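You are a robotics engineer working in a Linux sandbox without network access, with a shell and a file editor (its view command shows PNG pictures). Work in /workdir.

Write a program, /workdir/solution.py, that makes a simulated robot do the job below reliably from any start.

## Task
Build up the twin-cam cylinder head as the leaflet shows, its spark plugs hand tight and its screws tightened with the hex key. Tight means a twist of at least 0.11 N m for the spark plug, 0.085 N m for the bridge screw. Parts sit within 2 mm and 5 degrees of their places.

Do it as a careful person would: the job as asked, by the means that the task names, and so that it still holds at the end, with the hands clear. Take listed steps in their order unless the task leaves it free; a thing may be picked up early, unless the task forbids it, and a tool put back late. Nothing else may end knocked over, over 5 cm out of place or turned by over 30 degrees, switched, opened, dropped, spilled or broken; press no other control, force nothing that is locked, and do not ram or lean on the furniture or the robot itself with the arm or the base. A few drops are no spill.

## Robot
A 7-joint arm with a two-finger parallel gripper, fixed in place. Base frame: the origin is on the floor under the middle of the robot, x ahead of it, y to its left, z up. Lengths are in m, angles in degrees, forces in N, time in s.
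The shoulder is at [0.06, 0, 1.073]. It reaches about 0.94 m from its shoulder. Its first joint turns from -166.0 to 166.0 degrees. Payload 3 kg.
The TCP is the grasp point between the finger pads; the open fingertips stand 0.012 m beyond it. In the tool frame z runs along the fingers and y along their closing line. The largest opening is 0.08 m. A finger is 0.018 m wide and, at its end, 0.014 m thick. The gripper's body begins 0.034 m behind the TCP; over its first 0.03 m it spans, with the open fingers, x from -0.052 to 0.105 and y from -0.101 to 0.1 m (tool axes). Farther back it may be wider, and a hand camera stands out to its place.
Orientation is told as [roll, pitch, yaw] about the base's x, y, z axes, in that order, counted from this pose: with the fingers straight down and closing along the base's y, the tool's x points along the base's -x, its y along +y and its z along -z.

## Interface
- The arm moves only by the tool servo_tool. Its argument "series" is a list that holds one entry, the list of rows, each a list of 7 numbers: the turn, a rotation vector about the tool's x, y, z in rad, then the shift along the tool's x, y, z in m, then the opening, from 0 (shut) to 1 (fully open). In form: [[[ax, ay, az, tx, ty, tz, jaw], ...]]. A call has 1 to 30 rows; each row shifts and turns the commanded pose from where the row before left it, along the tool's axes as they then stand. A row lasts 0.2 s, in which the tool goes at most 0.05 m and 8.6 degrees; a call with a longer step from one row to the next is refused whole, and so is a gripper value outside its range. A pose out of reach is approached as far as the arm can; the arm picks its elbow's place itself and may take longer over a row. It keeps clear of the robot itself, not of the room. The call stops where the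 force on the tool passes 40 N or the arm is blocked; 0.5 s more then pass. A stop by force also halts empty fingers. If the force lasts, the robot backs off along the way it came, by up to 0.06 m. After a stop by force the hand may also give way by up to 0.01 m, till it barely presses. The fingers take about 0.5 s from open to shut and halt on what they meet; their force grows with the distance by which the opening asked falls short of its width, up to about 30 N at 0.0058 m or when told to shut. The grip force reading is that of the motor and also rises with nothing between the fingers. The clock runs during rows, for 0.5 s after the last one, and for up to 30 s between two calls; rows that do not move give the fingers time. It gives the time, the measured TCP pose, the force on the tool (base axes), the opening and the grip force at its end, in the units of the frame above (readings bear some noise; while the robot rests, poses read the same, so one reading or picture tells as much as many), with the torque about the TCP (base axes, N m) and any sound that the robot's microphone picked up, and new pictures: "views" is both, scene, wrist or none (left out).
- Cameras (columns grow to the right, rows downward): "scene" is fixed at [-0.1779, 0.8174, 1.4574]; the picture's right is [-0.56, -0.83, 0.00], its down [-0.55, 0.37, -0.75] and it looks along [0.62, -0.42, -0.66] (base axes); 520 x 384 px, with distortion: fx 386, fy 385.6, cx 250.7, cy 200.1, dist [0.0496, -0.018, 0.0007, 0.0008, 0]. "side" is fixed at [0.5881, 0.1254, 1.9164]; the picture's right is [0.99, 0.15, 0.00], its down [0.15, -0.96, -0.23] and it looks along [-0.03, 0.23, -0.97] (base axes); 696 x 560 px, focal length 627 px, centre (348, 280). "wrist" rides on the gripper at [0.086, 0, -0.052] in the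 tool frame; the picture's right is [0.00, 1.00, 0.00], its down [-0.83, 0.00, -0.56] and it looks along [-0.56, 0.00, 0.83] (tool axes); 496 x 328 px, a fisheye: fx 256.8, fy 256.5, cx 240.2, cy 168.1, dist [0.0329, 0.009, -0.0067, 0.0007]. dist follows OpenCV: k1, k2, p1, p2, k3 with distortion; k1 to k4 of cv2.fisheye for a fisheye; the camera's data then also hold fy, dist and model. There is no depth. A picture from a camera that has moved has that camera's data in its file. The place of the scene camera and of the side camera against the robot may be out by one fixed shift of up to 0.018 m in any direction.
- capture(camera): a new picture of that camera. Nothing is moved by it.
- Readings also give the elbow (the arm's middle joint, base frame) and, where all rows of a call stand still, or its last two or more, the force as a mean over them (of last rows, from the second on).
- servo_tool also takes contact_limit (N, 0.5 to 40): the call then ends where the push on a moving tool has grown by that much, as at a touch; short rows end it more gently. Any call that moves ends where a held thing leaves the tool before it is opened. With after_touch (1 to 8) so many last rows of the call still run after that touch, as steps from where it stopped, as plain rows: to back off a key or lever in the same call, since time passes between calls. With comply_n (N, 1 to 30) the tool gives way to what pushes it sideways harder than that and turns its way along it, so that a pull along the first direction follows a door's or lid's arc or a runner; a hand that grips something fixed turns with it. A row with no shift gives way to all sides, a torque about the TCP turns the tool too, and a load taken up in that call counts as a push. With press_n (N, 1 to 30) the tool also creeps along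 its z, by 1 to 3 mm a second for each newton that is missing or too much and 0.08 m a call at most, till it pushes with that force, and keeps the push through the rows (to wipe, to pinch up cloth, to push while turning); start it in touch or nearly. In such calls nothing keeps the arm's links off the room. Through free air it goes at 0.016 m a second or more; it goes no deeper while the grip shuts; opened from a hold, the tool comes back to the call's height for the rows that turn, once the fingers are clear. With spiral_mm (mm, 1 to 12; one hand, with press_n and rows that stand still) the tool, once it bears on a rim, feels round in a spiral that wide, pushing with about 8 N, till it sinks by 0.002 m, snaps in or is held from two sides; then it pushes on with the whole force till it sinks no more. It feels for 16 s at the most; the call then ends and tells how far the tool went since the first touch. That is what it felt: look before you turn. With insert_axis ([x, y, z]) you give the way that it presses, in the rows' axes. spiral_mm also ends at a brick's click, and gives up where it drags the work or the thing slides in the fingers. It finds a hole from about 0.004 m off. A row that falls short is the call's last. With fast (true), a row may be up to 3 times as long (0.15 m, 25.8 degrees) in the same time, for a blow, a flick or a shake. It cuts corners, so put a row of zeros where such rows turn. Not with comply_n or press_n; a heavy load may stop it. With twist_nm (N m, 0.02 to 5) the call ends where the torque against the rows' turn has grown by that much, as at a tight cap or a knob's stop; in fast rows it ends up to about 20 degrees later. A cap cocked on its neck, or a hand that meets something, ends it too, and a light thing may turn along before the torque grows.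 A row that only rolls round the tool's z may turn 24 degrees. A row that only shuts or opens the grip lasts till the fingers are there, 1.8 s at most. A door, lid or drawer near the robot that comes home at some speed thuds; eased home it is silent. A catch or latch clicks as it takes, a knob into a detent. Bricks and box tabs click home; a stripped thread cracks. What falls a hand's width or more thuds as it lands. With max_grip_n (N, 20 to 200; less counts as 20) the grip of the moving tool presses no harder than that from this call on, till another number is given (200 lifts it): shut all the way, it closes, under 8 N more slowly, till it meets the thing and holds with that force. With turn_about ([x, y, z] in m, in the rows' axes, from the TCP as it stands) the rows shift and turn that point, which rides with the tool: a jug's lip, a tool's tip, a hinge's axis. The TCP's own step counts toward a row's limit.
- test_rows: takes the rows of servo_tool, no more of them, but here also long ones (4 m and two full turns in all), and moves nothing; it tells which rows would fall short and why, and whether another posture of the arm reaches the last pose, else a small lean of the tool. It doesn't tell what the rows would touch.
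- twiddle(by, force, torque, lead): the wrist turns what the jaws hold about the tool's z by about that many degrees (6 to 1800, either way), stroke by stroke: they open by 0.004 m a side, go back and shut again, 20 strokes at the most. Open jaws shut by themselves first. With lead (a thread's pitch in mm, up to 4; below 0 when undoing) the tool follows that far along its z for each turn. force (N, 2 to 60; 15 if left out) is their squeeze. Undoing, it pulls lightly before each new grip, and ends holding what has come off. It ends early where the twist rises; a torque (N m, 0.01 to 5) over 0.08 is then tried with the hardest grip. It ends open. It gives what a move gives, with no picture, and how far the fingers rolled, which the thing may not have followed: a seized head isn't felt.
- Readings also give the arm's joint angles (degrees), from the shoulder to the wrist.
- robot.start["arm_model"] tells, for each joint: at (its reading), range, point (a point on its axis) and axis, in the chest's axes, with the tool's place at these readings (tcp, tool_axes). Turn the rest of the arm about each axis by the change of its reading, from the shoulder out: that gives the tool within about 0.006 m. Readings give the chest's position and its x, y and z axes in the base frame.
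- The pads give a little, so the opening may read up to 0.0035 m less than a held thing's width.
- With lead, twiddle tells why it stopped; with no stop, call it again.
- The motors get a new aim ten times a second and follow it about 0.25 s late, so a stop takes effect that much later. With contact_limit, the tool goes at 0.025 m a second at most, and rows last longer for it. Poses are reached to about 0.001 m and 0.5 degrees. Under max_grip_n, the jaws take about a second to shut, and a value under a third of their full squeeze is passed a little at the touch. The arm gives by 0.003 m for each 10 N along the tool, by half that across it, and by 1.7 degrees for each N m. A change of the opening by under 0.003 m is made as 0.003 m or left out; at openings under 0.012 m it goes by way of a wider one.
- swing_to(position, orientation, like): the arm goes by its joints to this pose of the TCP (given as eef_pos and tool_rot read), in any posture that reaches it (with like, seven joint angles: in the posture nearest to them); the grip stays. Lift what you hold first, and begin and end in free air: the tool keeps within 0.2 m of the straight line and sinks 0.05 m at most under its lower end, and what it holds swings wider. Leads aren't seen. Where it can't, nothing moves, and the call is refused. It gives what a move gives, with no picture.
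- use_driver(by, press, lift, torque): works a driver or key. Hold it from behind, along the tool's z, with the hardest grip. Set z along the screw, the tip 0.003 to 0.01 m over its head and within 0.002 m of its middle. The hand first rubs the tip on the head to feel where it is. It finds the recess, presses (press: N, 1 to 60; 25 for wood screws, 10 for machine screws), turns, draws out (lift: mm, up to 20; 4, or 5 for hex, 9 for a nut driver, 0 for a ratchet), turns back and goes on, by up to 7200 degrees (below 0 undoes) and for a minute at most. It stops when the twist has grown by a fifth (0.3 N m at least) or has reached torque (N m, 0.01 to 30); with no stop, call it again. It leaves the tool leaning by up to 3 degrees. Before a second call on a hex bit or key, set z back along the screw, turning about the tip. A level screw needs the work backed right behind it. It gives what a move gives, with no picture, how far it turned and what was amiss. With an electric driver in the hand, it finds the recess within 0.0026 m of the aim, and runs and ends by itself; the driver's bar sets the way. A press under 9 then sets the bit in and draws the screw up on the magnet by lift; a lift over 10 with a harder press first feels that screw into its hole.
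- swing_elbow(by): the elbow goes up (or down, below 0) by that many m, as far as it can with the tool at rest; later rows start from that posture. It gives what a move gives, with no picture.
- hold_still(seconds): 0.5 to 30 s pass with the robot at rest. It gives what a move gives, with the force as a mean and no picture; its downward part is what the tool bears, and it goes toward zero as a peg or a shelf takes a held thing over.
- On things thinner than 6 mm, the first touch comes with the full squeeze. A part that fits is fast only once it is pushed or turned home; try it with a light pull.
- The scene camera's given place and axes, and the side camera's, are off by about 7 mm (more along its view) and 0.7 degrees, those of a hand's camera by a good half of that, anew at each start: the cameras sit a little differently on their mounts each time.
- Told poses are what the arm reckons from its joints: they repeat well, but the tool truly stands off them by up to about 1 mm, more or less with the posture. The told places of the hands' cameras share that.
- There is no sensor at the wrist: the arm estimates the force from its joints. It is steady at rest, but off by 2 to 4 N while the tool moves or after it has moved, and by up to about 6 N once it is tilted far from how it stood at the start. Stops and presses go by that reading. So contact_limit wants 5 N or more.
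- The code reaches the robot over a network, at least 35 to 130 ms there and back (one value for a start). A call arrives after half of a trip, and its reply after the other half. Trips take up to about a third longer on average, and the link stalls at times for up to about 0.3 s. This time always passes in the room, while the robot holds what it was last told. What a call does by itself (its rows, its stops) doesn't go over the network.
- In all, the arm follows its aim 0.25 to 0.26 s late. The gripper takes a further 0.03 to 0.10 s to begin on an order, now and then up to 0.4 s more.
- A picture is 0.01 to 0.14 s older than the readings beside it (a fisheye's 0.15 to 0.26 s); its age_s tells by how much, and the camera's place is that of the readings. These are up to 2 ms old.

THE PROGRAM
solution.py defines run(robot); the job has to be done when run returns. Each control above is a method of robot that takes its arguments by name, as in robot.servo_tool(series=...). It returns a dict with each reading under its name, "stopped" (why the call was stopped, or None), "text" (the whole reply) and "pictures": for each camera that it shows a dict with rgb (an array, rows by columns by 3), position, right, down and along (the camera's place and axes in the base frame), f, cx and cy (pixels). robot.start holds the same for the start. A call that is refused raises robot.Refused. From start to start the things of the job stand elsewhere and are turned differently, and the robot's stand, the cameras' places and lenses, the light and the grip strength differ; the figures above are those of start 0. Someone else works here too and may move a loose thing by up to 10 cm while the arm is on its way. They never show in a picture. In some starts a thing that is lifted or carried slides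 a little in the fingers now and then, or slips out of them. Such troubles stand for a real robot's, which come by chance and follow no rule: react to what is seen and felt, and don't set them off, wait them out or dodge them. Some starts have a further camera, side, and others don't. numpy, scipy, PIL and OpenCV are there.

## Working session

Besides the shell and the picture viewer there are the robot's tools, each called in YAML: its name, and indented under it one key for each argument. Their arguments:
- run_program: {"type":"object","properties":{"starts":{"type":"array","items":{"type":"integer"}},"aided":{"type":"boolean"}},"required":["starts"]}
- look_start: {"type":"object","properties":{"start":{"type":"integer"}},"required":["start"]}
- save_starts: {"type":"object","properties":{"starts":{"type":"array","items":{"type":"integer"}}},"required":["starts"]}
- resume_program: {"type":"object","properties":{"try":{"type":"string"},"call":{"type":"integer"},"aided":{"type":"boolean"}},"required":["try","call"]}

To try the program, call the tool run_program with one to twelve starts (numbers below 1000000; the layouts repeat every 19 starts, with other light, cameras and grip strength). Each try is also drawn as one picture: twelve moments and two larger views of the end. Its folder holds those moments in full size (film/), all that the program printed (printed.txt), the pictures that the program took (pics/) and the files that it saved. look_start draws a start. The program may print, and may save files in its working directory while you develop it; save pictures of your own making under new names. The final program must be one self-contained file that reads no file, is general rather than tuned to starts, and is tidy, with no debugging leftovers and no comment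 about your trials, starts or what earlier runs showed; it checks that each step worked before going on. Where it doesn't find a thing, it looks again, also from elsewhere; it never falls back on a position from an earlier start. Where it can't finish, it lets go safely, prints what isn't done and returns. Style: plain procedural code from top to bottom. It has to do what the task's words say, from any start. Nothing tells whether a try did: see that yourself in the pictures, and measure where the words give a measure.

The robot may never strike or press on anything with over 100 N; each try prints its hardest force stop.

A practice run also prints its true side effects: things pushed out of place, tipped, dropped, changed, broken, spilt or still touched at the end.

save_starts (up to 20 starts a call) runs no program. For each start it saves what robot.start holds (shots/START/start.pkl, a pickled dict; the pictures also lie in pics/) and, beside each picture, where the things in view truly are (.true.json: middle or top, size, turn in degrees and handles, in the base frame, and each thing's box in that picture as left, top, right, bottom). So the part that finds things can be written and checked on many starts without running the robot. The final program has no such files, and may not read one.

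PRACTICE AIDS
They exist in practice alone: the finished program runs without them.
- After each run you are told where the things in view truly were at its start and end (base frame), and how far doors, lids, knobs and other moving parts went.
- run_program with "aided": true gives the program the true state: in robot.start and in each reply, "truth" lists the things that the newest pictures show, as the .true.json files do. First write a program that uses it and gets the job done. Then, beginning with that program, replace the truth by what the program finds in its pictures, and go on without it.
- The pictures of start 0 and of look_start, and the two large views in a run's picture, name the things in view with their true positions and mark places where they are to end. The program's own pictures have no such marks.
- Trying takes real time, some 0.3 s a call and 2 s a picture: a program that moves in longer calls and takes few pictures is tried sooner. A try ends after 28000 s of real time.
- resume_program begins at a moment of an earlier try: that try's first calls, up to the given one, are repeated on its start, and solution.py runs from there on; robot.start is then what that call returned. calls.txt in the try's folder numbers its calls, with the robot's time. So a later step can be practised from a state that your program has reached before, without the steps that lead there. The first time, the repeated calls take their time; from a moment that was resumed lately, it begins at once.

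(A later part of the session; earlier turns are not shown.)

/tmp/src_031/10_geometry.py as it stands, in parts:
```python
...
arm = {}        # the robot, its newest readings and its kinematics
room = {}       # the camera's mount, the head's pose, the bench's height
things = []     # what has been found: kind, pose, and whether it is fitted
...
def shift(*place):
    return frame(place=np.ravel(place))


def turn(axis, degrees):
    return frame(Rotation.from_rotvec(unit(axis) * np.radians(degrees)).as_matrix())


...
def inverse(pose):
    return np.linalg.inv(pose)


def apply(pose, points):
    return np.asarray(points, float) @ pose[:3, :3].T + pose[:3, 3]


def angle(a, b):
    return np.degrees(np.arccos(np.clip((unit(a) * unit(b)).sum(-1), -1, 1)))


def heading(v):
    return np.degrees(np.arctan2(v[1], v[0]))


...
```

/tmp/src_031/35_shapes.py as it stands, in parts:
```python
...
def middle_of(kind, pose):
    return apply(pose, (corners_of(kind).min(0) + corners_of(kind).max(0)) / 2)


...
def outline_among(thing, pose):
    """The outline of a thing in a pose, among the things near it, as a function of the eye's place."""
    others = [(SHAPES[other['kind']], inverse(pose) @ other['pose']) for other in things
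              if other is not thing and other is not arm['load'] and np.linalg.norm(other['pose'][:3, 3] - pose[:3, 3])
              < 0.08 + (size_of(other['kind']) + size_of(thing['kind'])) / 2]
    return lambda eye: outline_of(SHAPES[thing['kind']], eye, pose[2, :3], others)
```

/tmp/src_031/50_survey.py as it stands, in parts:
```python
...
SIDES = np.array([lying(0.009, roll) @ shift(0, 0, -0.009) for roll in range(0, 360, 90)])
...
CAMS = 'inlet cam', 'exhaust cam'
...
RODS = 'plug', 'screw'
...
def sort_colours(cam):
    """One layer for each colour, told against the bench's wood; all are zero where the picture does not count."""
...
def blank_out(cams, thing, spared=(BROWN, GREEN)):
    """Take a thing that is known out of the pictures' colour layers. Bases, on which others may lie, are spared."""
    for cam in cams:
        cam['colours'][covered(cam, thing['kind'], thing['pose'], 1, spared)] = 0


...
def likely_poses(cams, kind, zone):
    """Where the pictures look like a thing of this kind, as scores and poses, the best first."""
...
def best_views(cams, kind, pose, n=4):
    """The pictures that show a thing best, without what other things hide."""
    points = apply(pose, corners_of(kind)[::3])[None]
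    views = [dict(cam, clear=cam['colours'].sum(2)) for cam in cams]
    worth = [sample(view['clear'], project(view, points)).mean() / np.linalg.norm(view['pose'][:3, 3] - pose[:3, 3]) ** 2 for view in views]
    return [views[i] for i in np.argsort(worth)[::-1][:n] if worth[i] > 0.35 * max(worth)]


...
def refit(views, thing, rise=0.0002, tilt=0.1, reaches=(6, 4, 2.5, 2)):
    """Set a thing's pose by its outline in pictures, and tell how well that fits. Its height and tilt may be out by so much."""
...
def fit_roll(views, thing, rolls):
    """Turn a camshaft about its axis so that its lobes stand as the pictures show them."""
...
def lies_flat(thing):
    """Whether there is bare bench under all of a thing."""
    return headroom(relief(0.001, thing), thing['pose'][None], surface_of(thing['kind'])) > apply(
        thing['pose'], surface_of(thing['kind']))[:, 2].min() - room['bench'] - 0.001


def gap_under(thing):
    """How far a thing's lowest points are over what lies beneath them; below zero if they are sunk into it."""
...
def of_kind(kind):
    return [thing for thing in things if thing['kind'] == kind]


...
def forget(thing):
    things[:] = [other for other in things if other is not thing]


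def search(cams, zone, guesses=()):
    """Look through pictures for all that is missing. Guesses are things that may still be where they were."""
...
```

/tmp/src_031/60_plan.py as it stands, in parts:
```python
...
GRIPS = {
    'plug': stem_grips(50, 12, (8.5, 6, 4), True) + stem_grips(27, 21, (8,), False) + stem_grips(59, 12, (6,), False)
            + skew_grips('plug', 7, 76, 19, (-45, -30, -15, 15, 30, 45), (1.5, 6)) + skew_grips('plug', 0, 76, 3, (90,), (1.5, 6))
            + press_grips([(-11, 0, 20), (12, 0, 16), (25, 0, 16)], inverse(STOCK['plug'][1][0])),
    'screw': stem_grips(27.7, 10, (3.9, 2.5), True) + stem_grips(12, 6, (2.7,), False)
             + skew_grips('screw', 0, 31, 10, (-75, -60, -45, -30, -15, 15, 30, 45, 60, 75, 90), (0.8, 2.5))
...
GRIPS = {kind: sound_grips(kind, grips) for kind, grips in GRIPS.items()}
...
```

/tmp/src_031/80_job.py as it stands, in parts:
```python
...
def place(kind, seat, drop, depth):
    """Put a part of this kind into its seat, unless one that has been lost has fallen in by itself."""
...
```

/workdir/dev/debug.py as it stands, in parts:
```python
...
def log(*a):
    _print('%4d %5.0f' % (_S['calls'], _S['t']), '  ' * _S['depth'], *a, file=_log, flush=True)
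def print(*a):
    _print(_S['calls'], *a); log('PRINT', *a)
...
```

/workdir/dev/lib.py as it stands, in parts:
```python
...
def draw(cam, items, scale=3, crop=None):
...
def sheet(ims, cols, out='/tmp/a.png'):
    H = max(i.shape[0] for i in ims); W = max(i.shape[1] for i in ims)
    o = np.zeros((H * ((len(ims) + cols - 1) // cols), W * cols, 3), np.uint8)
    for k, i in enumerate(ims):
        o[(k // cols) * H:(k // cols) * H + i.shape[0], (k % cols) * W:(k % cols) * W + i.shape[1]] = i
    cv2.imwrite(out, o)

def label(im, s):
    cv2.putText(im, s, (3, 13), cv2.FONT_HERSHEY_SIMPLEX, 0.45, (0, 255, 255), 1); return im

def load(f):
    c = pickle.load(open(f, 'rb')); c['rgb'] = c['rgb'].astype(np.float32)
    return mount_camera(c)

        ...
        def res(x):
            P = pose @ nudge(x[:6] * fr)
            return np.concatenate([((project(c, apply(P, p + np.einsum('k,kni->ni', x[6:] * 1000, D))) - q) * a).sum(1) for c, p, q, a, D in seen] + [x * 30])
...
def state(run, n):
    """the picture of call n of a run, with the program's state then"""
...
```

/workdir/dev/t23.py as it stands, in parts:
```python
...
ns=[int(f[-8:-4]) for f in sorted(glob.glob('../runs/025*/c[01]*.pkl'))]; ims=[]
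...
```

```bash
cd /workdir; cat src/20_arm*; grep -E "^(55[3-9]|62[4-9]) " runs/031_start54/all.txt | cut -c1-260
```

```text
# ---------------------------------------------------------------- the arm

def call(name, **arguments):
    """Use one of the robot's controls and keep its readings."""
    try:
        reply = getattr(arm['robot'], name)(**arguments)
    except arm['robot'].Refused as refusal:
        raise Trouble(refusal)
    take_readings(reply)
    return reply


def take_readings(reply):
    if 'eef_pos' in reply:
        rotation = Rotation.from_euler('xyz', reply['tool_rot'], degrees=True).as_matrix()
        arm.update(pose=frame(rotation, reply['eef_pos']) @ DOWN, opening=reply['opening'],
                   force=np.array(reply['wrist_force']), joints=np.array(reply['joint angles']))


def chain(joints):
    """Tool poses, joint axes and joint points for rows of joint angles."""
    model = arm['model']
    rotation, offset = np.tile(np.eye(3), (len(joints), 1, 1)), np.tile(arm['chest'], (len(joints), 1))
    axes, points = [], []
    for j in range(7):
        axes.append(rotation @ unit(model['axis'][j]))
        points.append(rotation @ np.array(model['point'][j]) + offset)
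        step = Rotation.from_rotvec(axes[j] * np.radians(joints[:, j:j + 1] - model['at'][j])).as_matrix()
        rotation = step @ rotation
        offset = np.einsum('nij,nj->ni', step, offset - points[j]) + points[j]
    poses = np.tile(np.eye(4), (len(joints), 1, 1))
    poses[:, :3, :3] = rotation @ Rotation.from_matrix(np.array(model['tool_axes']).T).as_matrix()
    poses[:, :3, 3] = rotation @ np.array(model['tcp']) + offset
    return poses, np.stack(axes, 1), np.stack(points, 1)


def spin_of(pose):
    """The tool's turn about its own axis, counted from the radial direction, within the last joint's range."""
    upright = swing(pose[:3, 2], -Z) @ pose
    return wrap(heading(-upright[:3, 0]) - azimuth(pose[:3, 3]) - 45) + 45


def solve_joints(poses, seeds=None):
    """Joint angles, elbow up, for each tool pose, and whether the pose is reached well inside the joints' ranges."""
    poses = np.array(poses)
    low, high = np.array(arm['model']['range']).T + [[7], [-7]]
    high[3], low[3] = 168, 29
    easy = np.array([[azimuth(p[:3, 3]), 30, 0, 105, 0, 50, -spin_of(p)] for p in poses])
    joints = np.clip(easy if seeds is None else seeds, low, high)
    for n in range(45):
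        now, axes, points = chain(joints)
        miss = np.concatenate([poses[:, :3, 3] - now[:, :3, 3], 0.2 * Rotation.from_matrix(
            poses[:, :3, :3] @ now[:, :3, :3].transpose(0, 2, 1)).as_rotvec()], 1)
        slope = np.concatenate([np.cross(axes, now[:, None, :3, 3] - points), 0.2 * axes], 2).transpose(0, 2, 1)
        pull = np.radians(easy - joints) * np.array([0.1, 0, 0.3, 0, 0.05, 0, 0]) * (n < 25 and seeds is None)
        free = np.ones_like(joints)
        for _ in range(2):
            used = slope * free[:, None]
            rest = miss - np.einsum('nij,nj->ni', used, pull)
            gain = np.linalg.solve(used @ used.transpose(0, 2, 1) + 2e-4 * np.eye(6), rest[..., None])
            step = np.degrees((used.transpose(0, 2, 1) @ gain)[..., 0] + pull * free)
            free = free * ~(((joints <= low) & (step < 0)) | ((joints >= high) & (step > 0)))
        step *= np.minimum(1, 15 / (np.abs(step).max(1, keepdims=True) + 1e-9))
        joints = np.clip(joints + step, low, high)
    return joints, np.linalg.norm(miss, axis=1) < 0.0004


def rows_along(poses, step=0.04, start=None):
    """Rows that take the tool through these poses in straight lines."""
    rows, here = [], arm['pose'] if start is None else start
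    for goal in poses:
        spin = Rotation.from_matrix(here[:3, :3].T @ goal[:3, :3]).as_rotvec()
        way = goal[:3, 3] - here[:3, 3]
        n = int(max(1, np.ceil(np.linalg.norm(way) / step), np.ceil(np.degrees(np.linalg.norm(spin)) / 8)))
        for i in range(n):
            axes = here[:3, :3] @ Rotation.from_rotvec(spin * i / n).as_matrix()
            rows.append([*map(float, spin / n), *map(float, axes.T @ way / n), arm['jaw']])
        here = goal
    return rows


def still(n=1):
    return [[0.0] * 6 + [arm['jaw']] for _ in range(n)]


def send(rows, **options):
    for i in range(0, len(rows), 30):
        reply = call('servo_tool', series=[rows[i:i + 30]], **options)
        if reply['stopped']:
            break
    return reply


def move(*poses, step=0.04):
    """Go through free air in straight lines."""
    for way in (poses, poses[-1:]):
        reply = send(rows_along(way, step))
        off, askew = apart(arm['pose'], poses[-1])
        if reply['stopped'] or off > 0.03:
            break
        if off < 0.004 and askew < 2:
            return
    raise Trouble('the arm did not get there: %s' % reply['stopped'])


def settle(goal, tolerance=0.0004):
    """Come to a pose exactly. The arm ignores very short steps, so it comes in anew from a little above."""
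    for _ in range(4):
        off, askew = apart(arm['pose'], goal)
        if off < tolerance and askew < 0.3:
            return
        above = shift(0, 0, 0.004) @ goal
        wide = [above @ turn((1, 1, 1), 1.5)] if askew >= 0.3 else []
        if send(rows_along(wide + [above, goal]) + still())['stopped']:
            raise Trouble('the arm met something')


def set_jaws(opening, **options):
    arm['jaw'] = float(np.clip(opening / 0.08, 0, 1))
    return send(still(3), **options)


def lower(goal, limit=6):
    """Go slowly to a pose, and stop at a touch. Tells how far above that pose the tool ends."""
    for _ in range(2):
        way = arm['pose'][:3, 3] - goal[:3, 3]
        near = shift(way * min(1, 0.008 / np.linalg.norm(way))) @ goal
        rows = rows_along([near], 0.004) if np.linalg.norm(way) > 0.009 else []
        send(rows + rows_along([goal], 0.0015, near if rows else None), contact_limit=limit)
        short = arm['pose'][2, 3] - goal[2, 3]
        if short < 0.002:
            break
    return short


def push_down(force, rows=None, **options):
    """Press straight down with a force, through some rows or at rest."""
    return send(rows or still(8), press_n=force, insert_axis=(-arm['pose'][2, :3]).tolist(), **options)


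def rise(height, way=Z):
    move(shift(height * way) @ arm['pose'], step=0.015)
553 servo_tool 1541.0 <-86.8 -126.2 -19.3|0.12 0.29 -0.95> rot [ -3.1 -17.9  31.7] F [ 0.6 -1.7 -2. ] T [0.3, -0.21, -0.23] open 79.9 g 0.1 J [ 55  23 -13 146  16  -6  -3] {'views': 'wrist'} 2 
554 servo_tool 1542.7 <-86.8 -126.1 -19.3|0.12 0.29 -0.95> rot [ -3.1 -17.9  31.7] F [ 0.5 -1.7 -1.9] T [0.3, -0.21, -0.22] open 0.0 g 26.0 J [ 55  23 -13 146  16  -6  -3] {} 3 
555 servo_tool 1543.5 <-86.0 -126.3 -24.4|0.13 0.28 -0.95> rot [ -3.7 -17.5  33. ] F [-0.3 -1.4 -1.5] T [0.26, -0.18, -0.16] open 0.0 g 26.7 J [ 55  24 -13 146  15  -6  -4] {} 1 
556 servo_tool 1547.0 <-85.4 -126.1 -63.2|0.13 0.28 -0.95> rot [ -3.7 -17.6  32.4] F [-1.3 -1.9  2.2] T [0.39, -0.4, -0.14] open 0.0 g 26.6 J [ 50  31  -8 144  14 -11  -3] {'contact_limit': 6} 14 
557 servo_tool 1549.8 <-66.2 -164.6 -66.6|0.12 0.29 -0.95> rot [ -3.2 -18.1  32.4] F [1.2 9.7 7.8] T [0.32, -0.18, -0.19] open 0.0 g 26.2 J [ 42  30  -4 150  10 -17  -4] {'press_n': 8, 'insert_axis': [0.30236989075343323, 0.061511593997857314, 0.95120385458091
558 servo_tool 1551.1 <-63.7 -169.5 -31.3|0.12 0.28 -0.95> rot [ -3.2 -17.6  32.4] F [ 0.  -0.1 -2.1] T [0.26, -0.18, -0.13] open 0.0 g 26.4 J [ 44  22  -7 153  12 -12  -5] {} 3 
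559 servo_tool 1552.0 <-66.8 -163.4 -26.2|0.13 0.29 -0.95> rot [ -3.7 -18.2  32.5] F [-0.2 -1.5 -2.2] T [0.44, -0.36, -0.11] open 0.0 g 25.8 J [ 48  22  -9 152  13 -12  -5] {} 1 
624 servo_tool 1792.8 <65.1 -112.8 51.1|-0.35 0.61 -0.71> rot [  8.5  44.  -93.2] F [ 0.7  0.5 -1.7] T [0.28, -0.02, -0.12] open 79.6 g 0.0 J [ 40  19 -25 132  89  44  38] {'views': 'wrist'} 2 
625 servo_tool 1794.5 <65.1 -112.8 51.1|-0.35 0.61 -0.71> rot [  8.5  44.  -93.2] F [ 0.8  0.4 -1.7] T [0.27, -0.02, -0.11] open 0.0 g 25.6 J [ 40  19 -25 132  89  44  38] {} 3 
626 servo_tool 1795.4 <66.4 -111.8 44.7|-0.34 0.61 -0.71> rot [  8.5  44.  -93.7] F [-0.3 -0.1 -2. ] T [0.35, -0.04, -0.12] open 0.0 g 25.8 J [ 40  20 -25 131  91  44  37] {} 1 
627 servo_tool 1802.0 <75.4 -104.6 -57.7|-0.34 0.61 -0.71> rot [  8.6  44.  -93.6] F [ 0.3 -2.3  0.3] T [0.28, -0.01, -0.09] open 0.0 g 26.3 J [ 36  37 -22 123 102  48  26] {'contact_limit': 6} 30 
628 servo_tool 1807.7 <-21.1 -185.4 -65.5|-0.33 0.62 -0.71> rot [  9.5  44.1 -93.6] F [10.6 -2.8  8.4] T [0.18, -0.15, -0.1] open 0.0 g 26.2 J [ 39  27 -18 142 117  45  10] {'press_n': 8, 'insert_axis': [-0.6946583704567623, -0.10756672409636969, 0.71125181772
629 servo_tool 1808.9 <-27.9 -189.7 -29.1|-0.34 0.61 -0.71> rot [  8.9  43.7 -93.5] F [ 0.8  0.  -2.5] T [0.35, -0.2, -0.3] open 0.0 g 26.0 J [ 40  20 -18 146 113  41  15] {} 3 
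```

```bash
cd /workdir/dev; export OMP_NUM_THREADS=1 OPENBLAS_NUM_THREADS=1; cat > t84.py <<'E'
from lib import *
import os,re
CASES=[('028_start19',612,(191,93)),('031_start59',642,(359,97)),('031_start61',779,(111,21)),('030_start51',469,(-1,89)),('031_start54',559,(-102,-94)),('030_start62',663,(-135,-36)),('031_start44',563,(99,-106)),('031_start84',592,(157,-154))]
def pics(run): return sorted(int(f[-8:-4]) for f in glob.glob('/workdir/runs/%s/c[0-9]*.pkl'%run))
def hf(p): return (1000*apply(inverse(room['head']),p)).round(0)
if __name__=='__main__':
  ims=[]
  for run,n,xy in CASES:
    m=max(k for k in pics(run) if k<n); cam=state(run+'/',m)
    t=min(of_kind('screw'),key=lambda t:np.linalg.norm(hf(t['pose'][:3,3])[:2]-xy))
    print(run,m,hf(t['pose'][:3,3]),(room['head'][:3,:3].T@t['pose'][:3,2]).round(2))
    ims.append(label(draw(cam,[(apply(t['pose'],outline_among(t,t['pose'])(apply(inverse(t['pose']),cam['pose'][:3,3]))[:,:3]),(0,255,0))],1.5,(420,420)),run))
  sheet(ims,4)
E
python3 t84.py
```

```text
028_start19 606 [191.  93. -79.] [ 0.28 -0.95  0.1 ]
031_start59 636 [359.  97. -79.] [-0.88 -0.46  0.1 ]
031_start61 774 [111.  21. -76.] [ 0.76 -0.65 -0.  ]
030_start51 464 [ -1.  89. -76.] [-0.41  0.91 -0.01]
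031_start54 553 [-102.  -94.  -72.] [ 0.72 -0.68 -0.13]
030_start62 658 [-135.  -36.  -79.] [-0.67  0.73  0.1 ]
031_start44 557 [  99. -106.  -79.] [-0.85 -0.51  0.1 ]
031_start84 586 [ 157. -153.  -79.] [-0.08  0.99  0.08]
```

View /tmp/a.png

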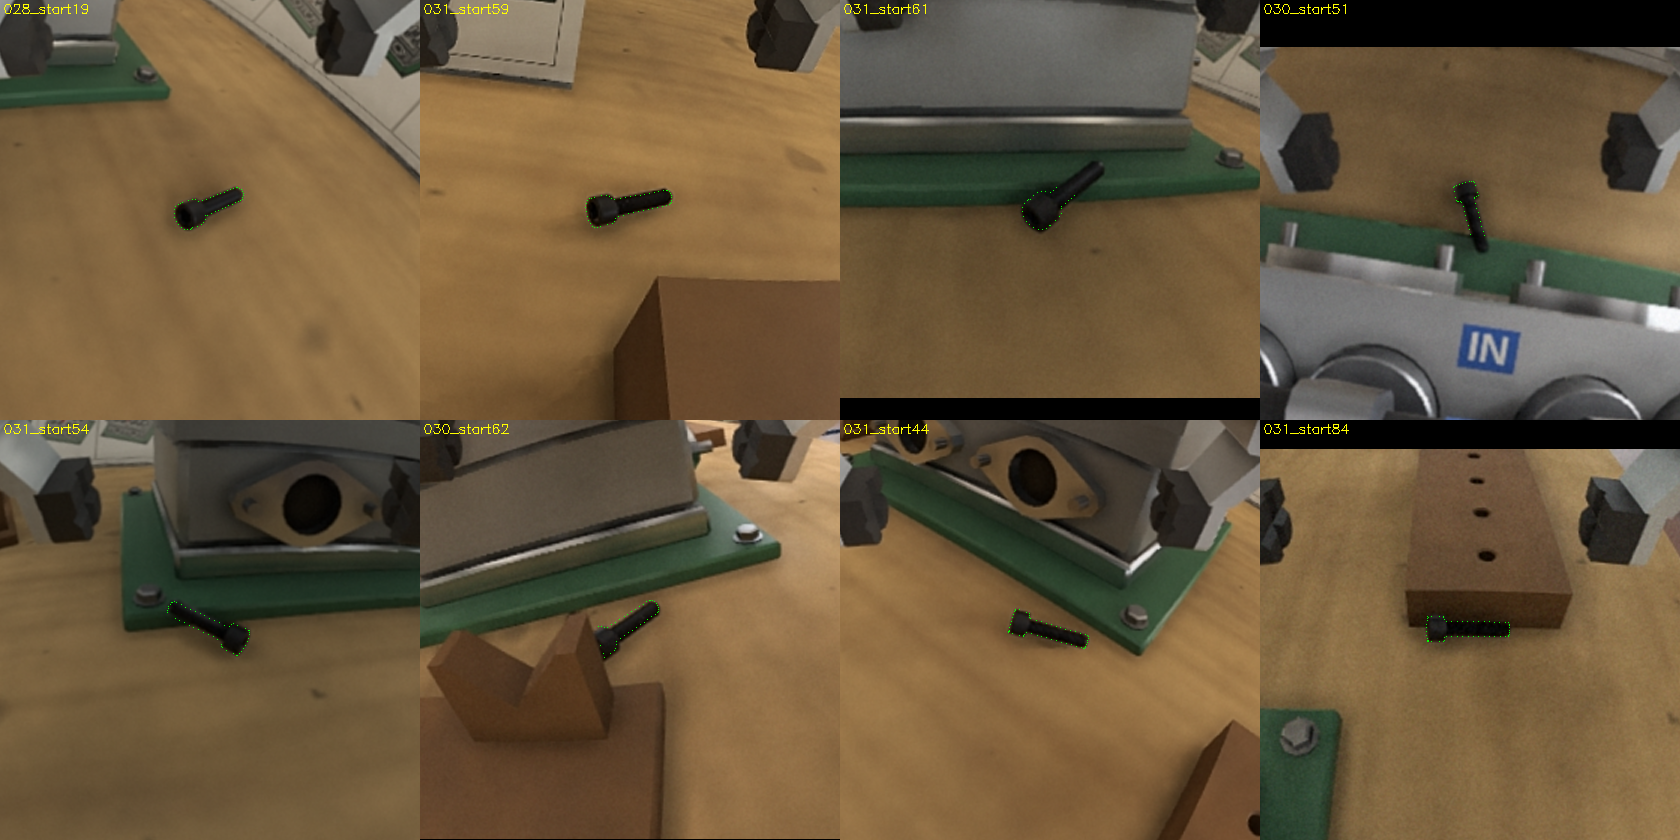

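```bash
cd /workdir/dev; export OMP_NUM_THREADS=1 OPENBLAS_NUM_THREADS=1; mkdir -p /tmp/cases; cat > t85.py <<'E'
# collect locate cases from look_round pictures
from t84 import *
P=r'<(-?[\d.]+) (-?[\d.]+) (-?[\d.]+)\|(-?[\d.]+) (-?[\d.]+) (-?[\d.]+)>'
NAME = {'plug': 'spark plug', 'inlet cam': 'inlet camshaft', 'exhaust cam': 'exhaust camshaft', 'bridge': 'bearing bridge', 'screw': 'bridge screw'}
for d in sorted(glob.glob('/workdir/runs/'+sys.argv[1]+'*')):
    run=d.split('/')[-1]; ps=pics(run)
    for l in open(d+'/log.txt'):
        m=re.search(r'look_round \[([^]]*)\] ([a-z ]+)'+P,l)
        if not m or m[2] not in GRIPS: continue
        n=int(l.split()[0]); ns=[k for k in ps if k>n][:3]; kind=m[2]
        if len(ns)<3 or ns[-1]>n+12: continue
        cams=[state(run+'/',k) for k in ns]; place=np.array(m[1].split(),float); at=np.array(m.groups()[2:5],float)
        c=[t for t in of_kind(kind) if np.linalg.norm(hf(t['pose'][:3,3])-at)<3]
        if not c or c[0]['fitted']: continue
        forget(c[0])
        for cam in cams: sort_colours(cam)
        for t in things:
            if t is not arm['load']: blank_out(cams,t)
        ls=likely_poses(cams,kind,dict(pose=shift(*place[:2],room['bench']),half=(0.2,0.2)))
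        poses=[(s,p) for s,p in ls[:3] if s>(0.55 if kind in CAMS else 0.62)]
        if middle_of(kind,c[0]['pose'])[2]>room['bench']+0.05 and kind=='key': poses.append((0,c[0]['pose']))
        truth=[t for cam in cams for t in cam['truth'] if t['name']==NAME.get(kind,kind)]
        for t in things: t.pop('mapped',None)
        views=[dict({k:v for k,v in cam.items() if k not in('colours','truth')},rgb=cam['rgb'].astype(np.uint8),clear=(255*cam['colours'].sum(2)).astype(np.uint8)) for cam in cams]
        pickle.dump(dict(kind=kind,poses=poses,views=views,truth=truth,state=(dict(arm),dict(room),list(things))),open('/tmp/cases/%s_%04d.pkl'%(run,n),'wb'))
E
(python3 t85.py 030 > /tmp/o1.txt 2>&1 &); timeout 570 python3 t85.py 031; ls /tmp/cases | wc -l; cat /tmp/o1.txt
```

```text
289
```

```bash
cd /workdir/dev; export OMP_NUM_THREADS=1 OPENBLAS_NUM_THREADS=1; cat > t86.py <<'E'
# evaluate locate on the cases: t86.py OUT [pattern] ; env NEW=file overrides functions
from t84 import *
import lib,time
if os.environ.get('NEW'): exec(open(os.environ['NEW']).read(),lib.__dict__)
def load_case(f):
    c=pickle.load(open(f,'rb')); a,r,t=c['state']; arm.update(a); room.clear(); room.update(r); things[:]=t
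    c['cams']=[dict(v,rgb=v['rgb'].astype(np.float32),colours=(v['clear'].astype(np.float32)/255)[...,None]) for v in c['views']]
    return c
def solve(c):
    kind=c['kind']; res=[]
    for s,p in c['poses']:
        t=dict(kind=kind,pose=p,fitted=False); v=best_views(c['cams'],kind,p)
        if len(v)>1 and min([np.linalg.norm(middle_of(kind,p)-middle_of(kind,o['pose'])) for o in of_kind(kind)],default=1)>0.01:
            res.append((lib.locate(v,t),t['pose']))
            if res[-1][0]>0.7: return res[-1]
    return next((r for r in res if r[0]>0.45),max(res,key=lambda r:r[0],default=(0,None)))
if __name__=='__main__':
  out={}
  for f in sorted(glob.glob('/tmp/cases/*%s*.pkl'%(sys.argv[2] if len(sys.argv)>2 else ''))):
    c=load_case(f); t0=time.time(); share,p=solve(c); err=te=np.nan
    if p is not None and c['truth']:
        m=middle_of(c['kind'],p); t=min(c['truth'],key=lambda t:np.linalg.norm(m-t['centre'])); e=np.linalg.norm(m-t['centre'])*1000
        if e<25: err=e; te=abs(t.get('tilt',0)-angle(p[:3,2],Z))
    out[f[11:-4]]=(c['kind'],share,err,te,time.time()-t0,None if p is None else (hf(middle_of(c['kind'],p)),(room['head'][:3,:3].T@p[:3,2]).round(2)),p)
  pickle.dump(out,open('/tmp/%s.pkl'%sys.argv[1],'wb'))
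  for k in GRIPS:
    a=np.array([v[1:5] for v in out.values() if v[0]==k],float).reshape(-1,4)
    if len(a): print('%-13s n %3d share med %.2f <.45: %d <.6: %d | err n %d med %.1f >2: %d >4: %d | tilt>6: %d | t %.2f'%(k,len(a),np.median(a[:,0]),(a[:,0]<.45).sum(),(a[:,0]<.6).sum(),np.isfinite(a[:,1]).sum(),np.nanmedian(a[:,1]) if np.isfinite(a[:,1]).any() else 0,(a[:,1]>2).sum(),(a[:,1]>4).sum(),(a[:,2]>6).sum(),a[:,3].mean()))
E
cat > n1.py <<'E'
def locate(views, thing):
    """A thing's exact pose from several pictures, and how well its outline fits. What lies on the bare bench has a known height."""
    kind, first = thing['kind'], thing['pose']
    if kind not in GRIPS:
        return refit(views, thing)
    if kind == 'bridge' and abs(first[2, 1]) < 0.5:
        first = thing['pose'] = max(first @ SIDES, key=lambda pose: refit(views, dict(thing, pose=pose), reaches=(9, 6, 4, 2)))
    middle, standing = shift(middle_of(kind, first)), kind == 'key' and first[2, 2] > 0.9
    across = np.cross(Z, first[:3, 2]) if kind in RODS and abs(first[2, 2]) < 0.5 else None
    starts = [np.eye(4), 0.004 * Z, -0.004 * Z] if standing else [np.eye(4), 0.004 * Z, max(0.008, -gap_under(thing)) * Z]
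    starts = [shift(s) if s.ndim == 1 else s for s in starts]
    if across is not None:
        starts += [shift(0, 0, 0.004) @ middle @ turn(across, a) @ inverse(middle) for a in (-15, 15)]
    tries = []
    for start in starts:
        thing['pose'] = start @ first
        tries.append((refit(views, thing, 0.003, 6, (12, 9, 6, 4, 2.5, 2)), thing['pose']))
        if tries[-1][0] > 0.8:
            break
    share, thing['pose'] = max(tries, key=lambda item: item[0])
    if kind in CAMS:
        fit_roll(views, thing, range(0, 360, 20))
    if kind in CAMS or standing:
        return refit(views, thing, 0.001, 3)
    start, end = (middle_of(kind, pose) * [1, 1, 0] for pose in (first, thing['pose']))
    flat = dict(thing, pose=shift(end) @ turn(Z, heading((thing['pose'] @ inverse(first))[:3, 0])) @ shift(-start) @ first)
    flat_share = refit(views, flat)
    if flat_share > share - 0.15 or abs(gap_under(thing)) > 0.003:
        share, thing['pose'] = flat_share, flat['pose']
    return 0.0 if kind == 'screw' and first[2, 2] < -0.9 and not lies_flat(thing) else share
E
(timeout 570 python3 t86.py old > /tmp/o1.txt 2>&1 &); NEW=n1.py timeout 570 python3 t86.py n1; echo; cat /tmp/o1.txt
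```

```text
plug          n  55 share med 0.78 <.45: 0 <.6: 0 | err n 55 med 0.8 >2: 2 >4: 0 | tilt>6: 0 | t 0.46
screw         n 168 share med 0.94 <.45: 9 <.6: 10 | err n 84 med 1.1 >2: 11 >4: 0 | tilt>6: 1 | t 0.17
large tappet  n   9 share med 0.87 <.45: 0 <.6: 0 | err n 9 med 0.7 >2: 0 >4: 0 | tilt>6: 1 | t 0.18
small tappet  n  16 share med 0.85 <.45: 0 <.6: 0 | err n 16 med 0.7 >2: 1 >4: 0 | tilt>6: 0 | t 0.23
inlet cam     n   7 share med 0.68 <.45: 2 <.6: 2 | err n 5 med 0.5 >2: 0 >4: 0 | tilt>6: 0 | t 6.62
exhaust cam   n   1 share med 0.71 <.45: 0 <.6: 0 | err n 1 med 1.6 >2: 0 >4: 0 | tilt>6: 0 | t 1.81
bridge        n  27 share med 0.99 <.45: 2 <.6: 2 | err n 25 med 0.9 >2: 3 >4: 0 | tilt>6: 0 | t 1.96
key           n   6 share med 0.79 <.45: 1 <.6: 1 | err n 0 med 0.0 >2: 0 >4: 0 | tilt>6: 0 | t 0.36
```

```bash
cd /workdir/dev; export OMP_NUM_THREADS=1 OPENBLAS_NUM_THREADS=1; sleep 30; cat /tmp/o1.txt; cat > t87.py <<'E'
import pickle,sys,numpy as np
a,b=(pickle.load(open('/tmp/%s.pkl'%n,'rb')) for n in sys.argv[1:3])
def s(v): return '%.2f e%.1f t%.0f %s %s'%(v[1],v[2],v[3],*(v[5] or ('','')))
for k in a:
    if k in b:
        x,y=a[k],b[k]
        if abs(x[1]-y[1])>0.12 or min(x[1],y[1])<0.55 or y[2]>3 or (x[5] and y[5] and (np.linalg.norm(x[5][0]-y[5][0])>2.5 or np.linalg.norm(x[5][1]-y[5][1])>0.12)): print(k[1:3]+k[9:],x[0][:7],s(x),'|',s(y))
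E
python3 t87.py old n1 | sed 's/  */ /g; s/\[ /[/g; s/\. / /g; s/\.\]/]/g'
```

```text
plug          n  55 share med 0.78 <.45: 0 <.6: 0 | err n 55 med 0.8 >2: 2 >4: 0 | tilt>6: 0 | t 0.53
screw         n 168 share med 0.93 <.45: 23 <.6: 32 | err n 84 med 1.2 >2: 18 >4: 7 | tilt>6: 2 | t 0.47
large tappet  n   9 share med 0.87 <.45: 0 <.6: 0 | err n 9 med 0.7 >2: 0 >4: 0 | tilt>6: 1 | t 0.49
small tappet  n  16 share med 0.82 <.45: 3 <.6: 4 | err n 16 med 0.7 >2: 5 >4: 4 | tilt>6: 4 | t 0.52
inlet cam     n   7 share med 0.68 <.45: 2 <.6: 2 | err n 5 med 0.5 >2: 0 >4: 0 | tilt>6: 0 | t 4.75
exhaust cam   n   1 share med 0.70 <.45: 0 <.6: 0 | err n 1 med 1.6 >2: 0 >4: 0 | tilt>6: 0 | t 1.39
bridge        n  27 share med 0.99 <.45: 2 <.6: 2 | err n 25 med 1.0 >2: 4 >4: 0 | tilt>6: 0 | t 2.18
key           n   6 share med 0.79 <.45: 1 <.6: 1 | err n 0 med 0.0 >2: 0 >4: 0 | tilt>6: 0 | t 0.25
3040_0576 screw 0.37 enan tnan [184 115 -78] [-0.32 -0.94 0.1 ] | 0.92 enan tnan [115 139 -66] [-0.09 -0.33 -0.94]
3040_0596 screw 0.86 enan tnan [128 139 -78] [0.58 -0.81 0.1 ] | 0.76 enan tnan [137 133 -65] [-0.16 -0.32 -0.93]
3040_0606 screw 0.41 enan tnan [163 137 -67] [-0 -0 -1] | 0.90 enan tnan [165 140 -66] [-0.13 -0.29 -0.95]
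3049_0482 screw 0.00 enan tnan | 0.00 enan tnan 
3049_0506 screw 0.00 enan tnan [-111 -100 -66] [0.09 0.16 -0.98] | 0.00 enan tnan [-115 -90 -67] [-0 0 -1]
3049_0645 screw 0.86 enan tnan [-239 -41 -70] [-0.4 0.91 0.07] | 0.48 enan tnan [-245 -38 -78] [-0.4 0.91 0.1 ]
3049_0721 screw 0.00 enan tnan | 0.00 enan tnan 
3062_0693 screw 0.50 e8.8 t2 [-131 -58 -69] [-0.46 0.88 0.13] | 0.98 e0.4 t0 [-129 -59 -78] [-0.47 0.88 0.1 ]
3065_0609 screw 0.04 enan tnan [-535 233 -78] [0.68 0.72 0.1 ] | 0.20 enan tnan [-506 243 -78] [0.71 0.7 0.1 ]
3144_0600 screw 0.27 enan tnan [-109 84 -69] [0.69 -0.71 0.12] | 0.00 enan tnan [-108 83 -78] [0.7 -0.71 0.1 ]
3145_0443 bridge 0.00 enan tnan | 0.00 enan tnan 
3145_0473 bridge 0.62 e1.8 t5 [177 160 -71] [0.22 -0.97 0.09] | 0.76 e0.7 t0 [177 161 -73] [0.23 -0.97 0 ]
3145_0490 bridge 0.00 enan tnan | 0.00 enan tnan 
3154_0559 screw 0.56 e9.0 t1 [-94 -108 -69] [0.82 -0.57 0.09] | 1.00 e0.6 t0 [-93 -106 -78] [0.81 -0.57 0.1 ]
3154_0578 screw 0.45 e9.0 t0 [-93 -108 -69] [0.83 -0.55 0.11] | 0.99 e0.5 t0 [-92 -106 -78] [0.81 -0.57 0.1 ]
3154_0586 screw 0.33 e15.5 t96 [-84 -112 -67] [0 -0 -1] | 0.95 e0.5 t0 [-92 -106 -78] [0.81 -0.57 0.1 ]
3154_0680 key 0.38 enan tnan [400 34 -19] [-0.02 0.04 1 ] | 0.38 enan tnan [400 34 -19] [-0.02 0.04 1 ]
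3155_0271 small t 0.34 e6.1 t28 [-206 -64 -70] [0 -0 1] | 0.90 e1.0 t2 [-203 -61 -66] [0.02 -0.43 0.9 ]
3155_0333 small t 0.45 e6.5 t28 [-203 -65 -70] [-0 -0 1] | 0.95 e1.1 t3 [-203 -61 -66] [0.02 -0.42 0.91]
3155_0342 small t 0.44 e6.4 t28 [-204 -65 -70] [-0 -0 1] | 0.92 e1.1 t3 [-204 -61 -66] [0.03 -0.42 0.91]
3155_0359 small t 0.33 e5.4 t28 [-204 -63 -70] [0 0 1] | 0.89 e1.1 t3 [-203 -61 -66] [0.02 -0.43 0.9 ]
3156_0339 inlet c 0.00 enan tnan | 0.00 enan tnan 
3159_0517 screw 0.48 enan tnan [104 133 -67] [-0 -0 -1] | 0.80 enan tnan [103 134 -66] [0.08 -0.17 -0.98]
3159_0527 screw 0.18 enan tnan [196 130 -78] [-0.37 -0.92 0.1 ] | 0.24 enan tnan [198 133 -78] [-0.36 -0.93 0.1 ]
3161_0779 screw 0.66 enan tnan [130 11 -69] [0.53 -0.83 0.13] | 0.88 enan tnan [127 11 -78] [0.53 -0.84 0.1 ]
3161_0807 screw 0.59 enan tnan [130 11 -70] [0.53 -0.84 0.1 ] | 0.93 enan tnan [127 11 -78] [0.53 -0.84 0.1 ]
3161_0815 screw 0.89 enan tnan [128 12 -76] [0.47 -0.88 -0.06] | 0.80 enan tnan [127 12 -78] [0.51 -0.85 0.1 ]
3161_0831 screw 0.48 enan tnan [131 13 -69] [0.43 -0.89 0.19] | 0.98 enan tnan [128 13 -78] [0.4 -0.91 0.1 ]
3161_0847 screw 0.38 enan tnan [127 11 -69] [0.32 -0.92 0.23] | 0.97 enan tnan [128 13 -78] [0.39 -0.91 0.1 ]
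3161_0864 screw 0.36 enan tnan [132 2 -67] [-0 0 -1] | 0.99 enan tnan [128 12 -78] [0.39 -0.92 0.1 ]
3161_0888 screw 0.39 enan tnan [127 11 -69] [0.31 -0.92 0.23] | 0.94 enan tnan [128 12 -78] [0.39 -0.92 0.1 ]
3161_0905 screw 0.37 enan tnan [132 2 -67] [-0 0 -1] | 0.97 enan tnan [128 13 -78] [0.39 -0.91 0.1 ]
3161_0922 screw 0.40 enan tnan [127 12 -69] [0.28 -0.94 0.17] | 0.97 enan tnan [128 12 -78] [0.4 -0.91 0.1 ]
3161_0946 screw 0.45 enan tnan [127 11 -69] [0.32 -0.92 0.22] | 0.96 enan tnan [128 13 -78] [0.4 -0.91 0.1 ]
3161_0954 screw 0.37 enan tnan [127 12 -69] [0.29 -0.94 0.18] | 0.97 enan tnan [128 12 -78] [0.4 -0.91 0.1 ]
3161_0977 screw 0.36 enan tnan [133 2 -67] [-0 -0 -1] | 0.95 enan tnan [128 12 -78] [0.4 -0.91 0.1 ]
3161_1005 screw 0.48 enan tnan [129 15 -68] [0.41 -0.9 0.17] | 0.99 enan tnan [128 12 -78] [0.4 -0.91 0.1 ]
3161_1013 screw 0.34 enan tnan [133 2 -67] [-0 -0 -1] | 0.97 enan tnan [128 12 -78] [0.39 -0.91 0.1 ]
3161_1037 screw 0.42 enan tnan [126 12 -69] [0.32 -0.92 0.21] | 0.94 enan tnan [128 13 -78] [0.39 -0.92 0.1 ]
3166_0434 inlet c 0.00 enan tnan | 0.00 enan tnan 
3184_0749 screw 0.42 e9.2 t1 [102 98 -69] [-0.98 0.13 0.12] | 0.82 e1.6 t0 [101 99 -78] [-0.99 0.11 0.1 ]
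3184_0786 screw 0.23 enan tnan [85 -189 -78] [0.11 0.99 0.1 ] | 0.24 enan tnan [89 -173 -78] [-0.15 -0.98 0.1 ]
3184_0809 screw 0.46 e9.3 t5 [107 97 -70] [-0.99 0.13 0.02] | 0.99 e1.7 t0 [101 99 -78] [-0.99 0.11 0.1 ]
3184_0834 screw 0.40 e9.1 t0 [103 98 -69] [-0.99 0.12 0.1 ] | 0.88 e1.6 t0 [101 99 -78] [-0.99 0.11 0.1 ]
3184_0923 screw 0.23 enan tnan [88 -161 -78] [0.12 0.99 0.1 ] | 0.24 enan tnan [88 -161 -78] [0.11 0.99 0.1 ]
3184_0967 screw 0.26 enan tnan [90 -150 -67] [0 -0 -1] | 0.25 enan tnan [90 -150 -67] [0 -0 -1]
```

```bash
cd /workdir/dev; export OMP_NUM_THREADS=1 OPENBLAS_NUM_THREADS=1; cat > t88.py <<'E'
# t88.py RESULT case case : crops with the result's outline
from t86 import *
R=pickle.load(open('/tmp/%s.pkl'%sys.argv[1],'rb')); ims=[]
for k in sys.argv[2:]:
    f=glob.glob('/tmp/cases/0%s_start%s.pkl'%(k[:2],k[2:]))[0]; c=load_case(f); p=R[f[11:-4]][6]; t=dict(kind=c['kind'],pose=p)
    print(k,'gap',gap_under(t))
    for cam in c['cams']:
        m=outline_among(t,p)(apply(inverse(p),cam['pose'][:3,3]))
        ims.append(label(draw(dict(cam,rgb=cam['rgb']*1.3),[(apply(p,m[:,:3]) if len(m) else p[None,:3,3],(0,255,0))],float(os.environ.get('S',3)),(270,270)),k))
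sheet(ims,6)
E
python3 t88.py n1 3040_0576 3040_0596 3159_0517 3049_0645 3144_0600 3159_0527
```

```text
3040_0576 gap 0.00044716110142496365
3040_0596 gap 0.001436378385076275
3159_0517 gap 0.0004111327796039281
3049_0645 gap -0.008091027865675943
3144_0600 gap -0.009055126392930601
3159_0527 gap -5.365772071906985e-05
```

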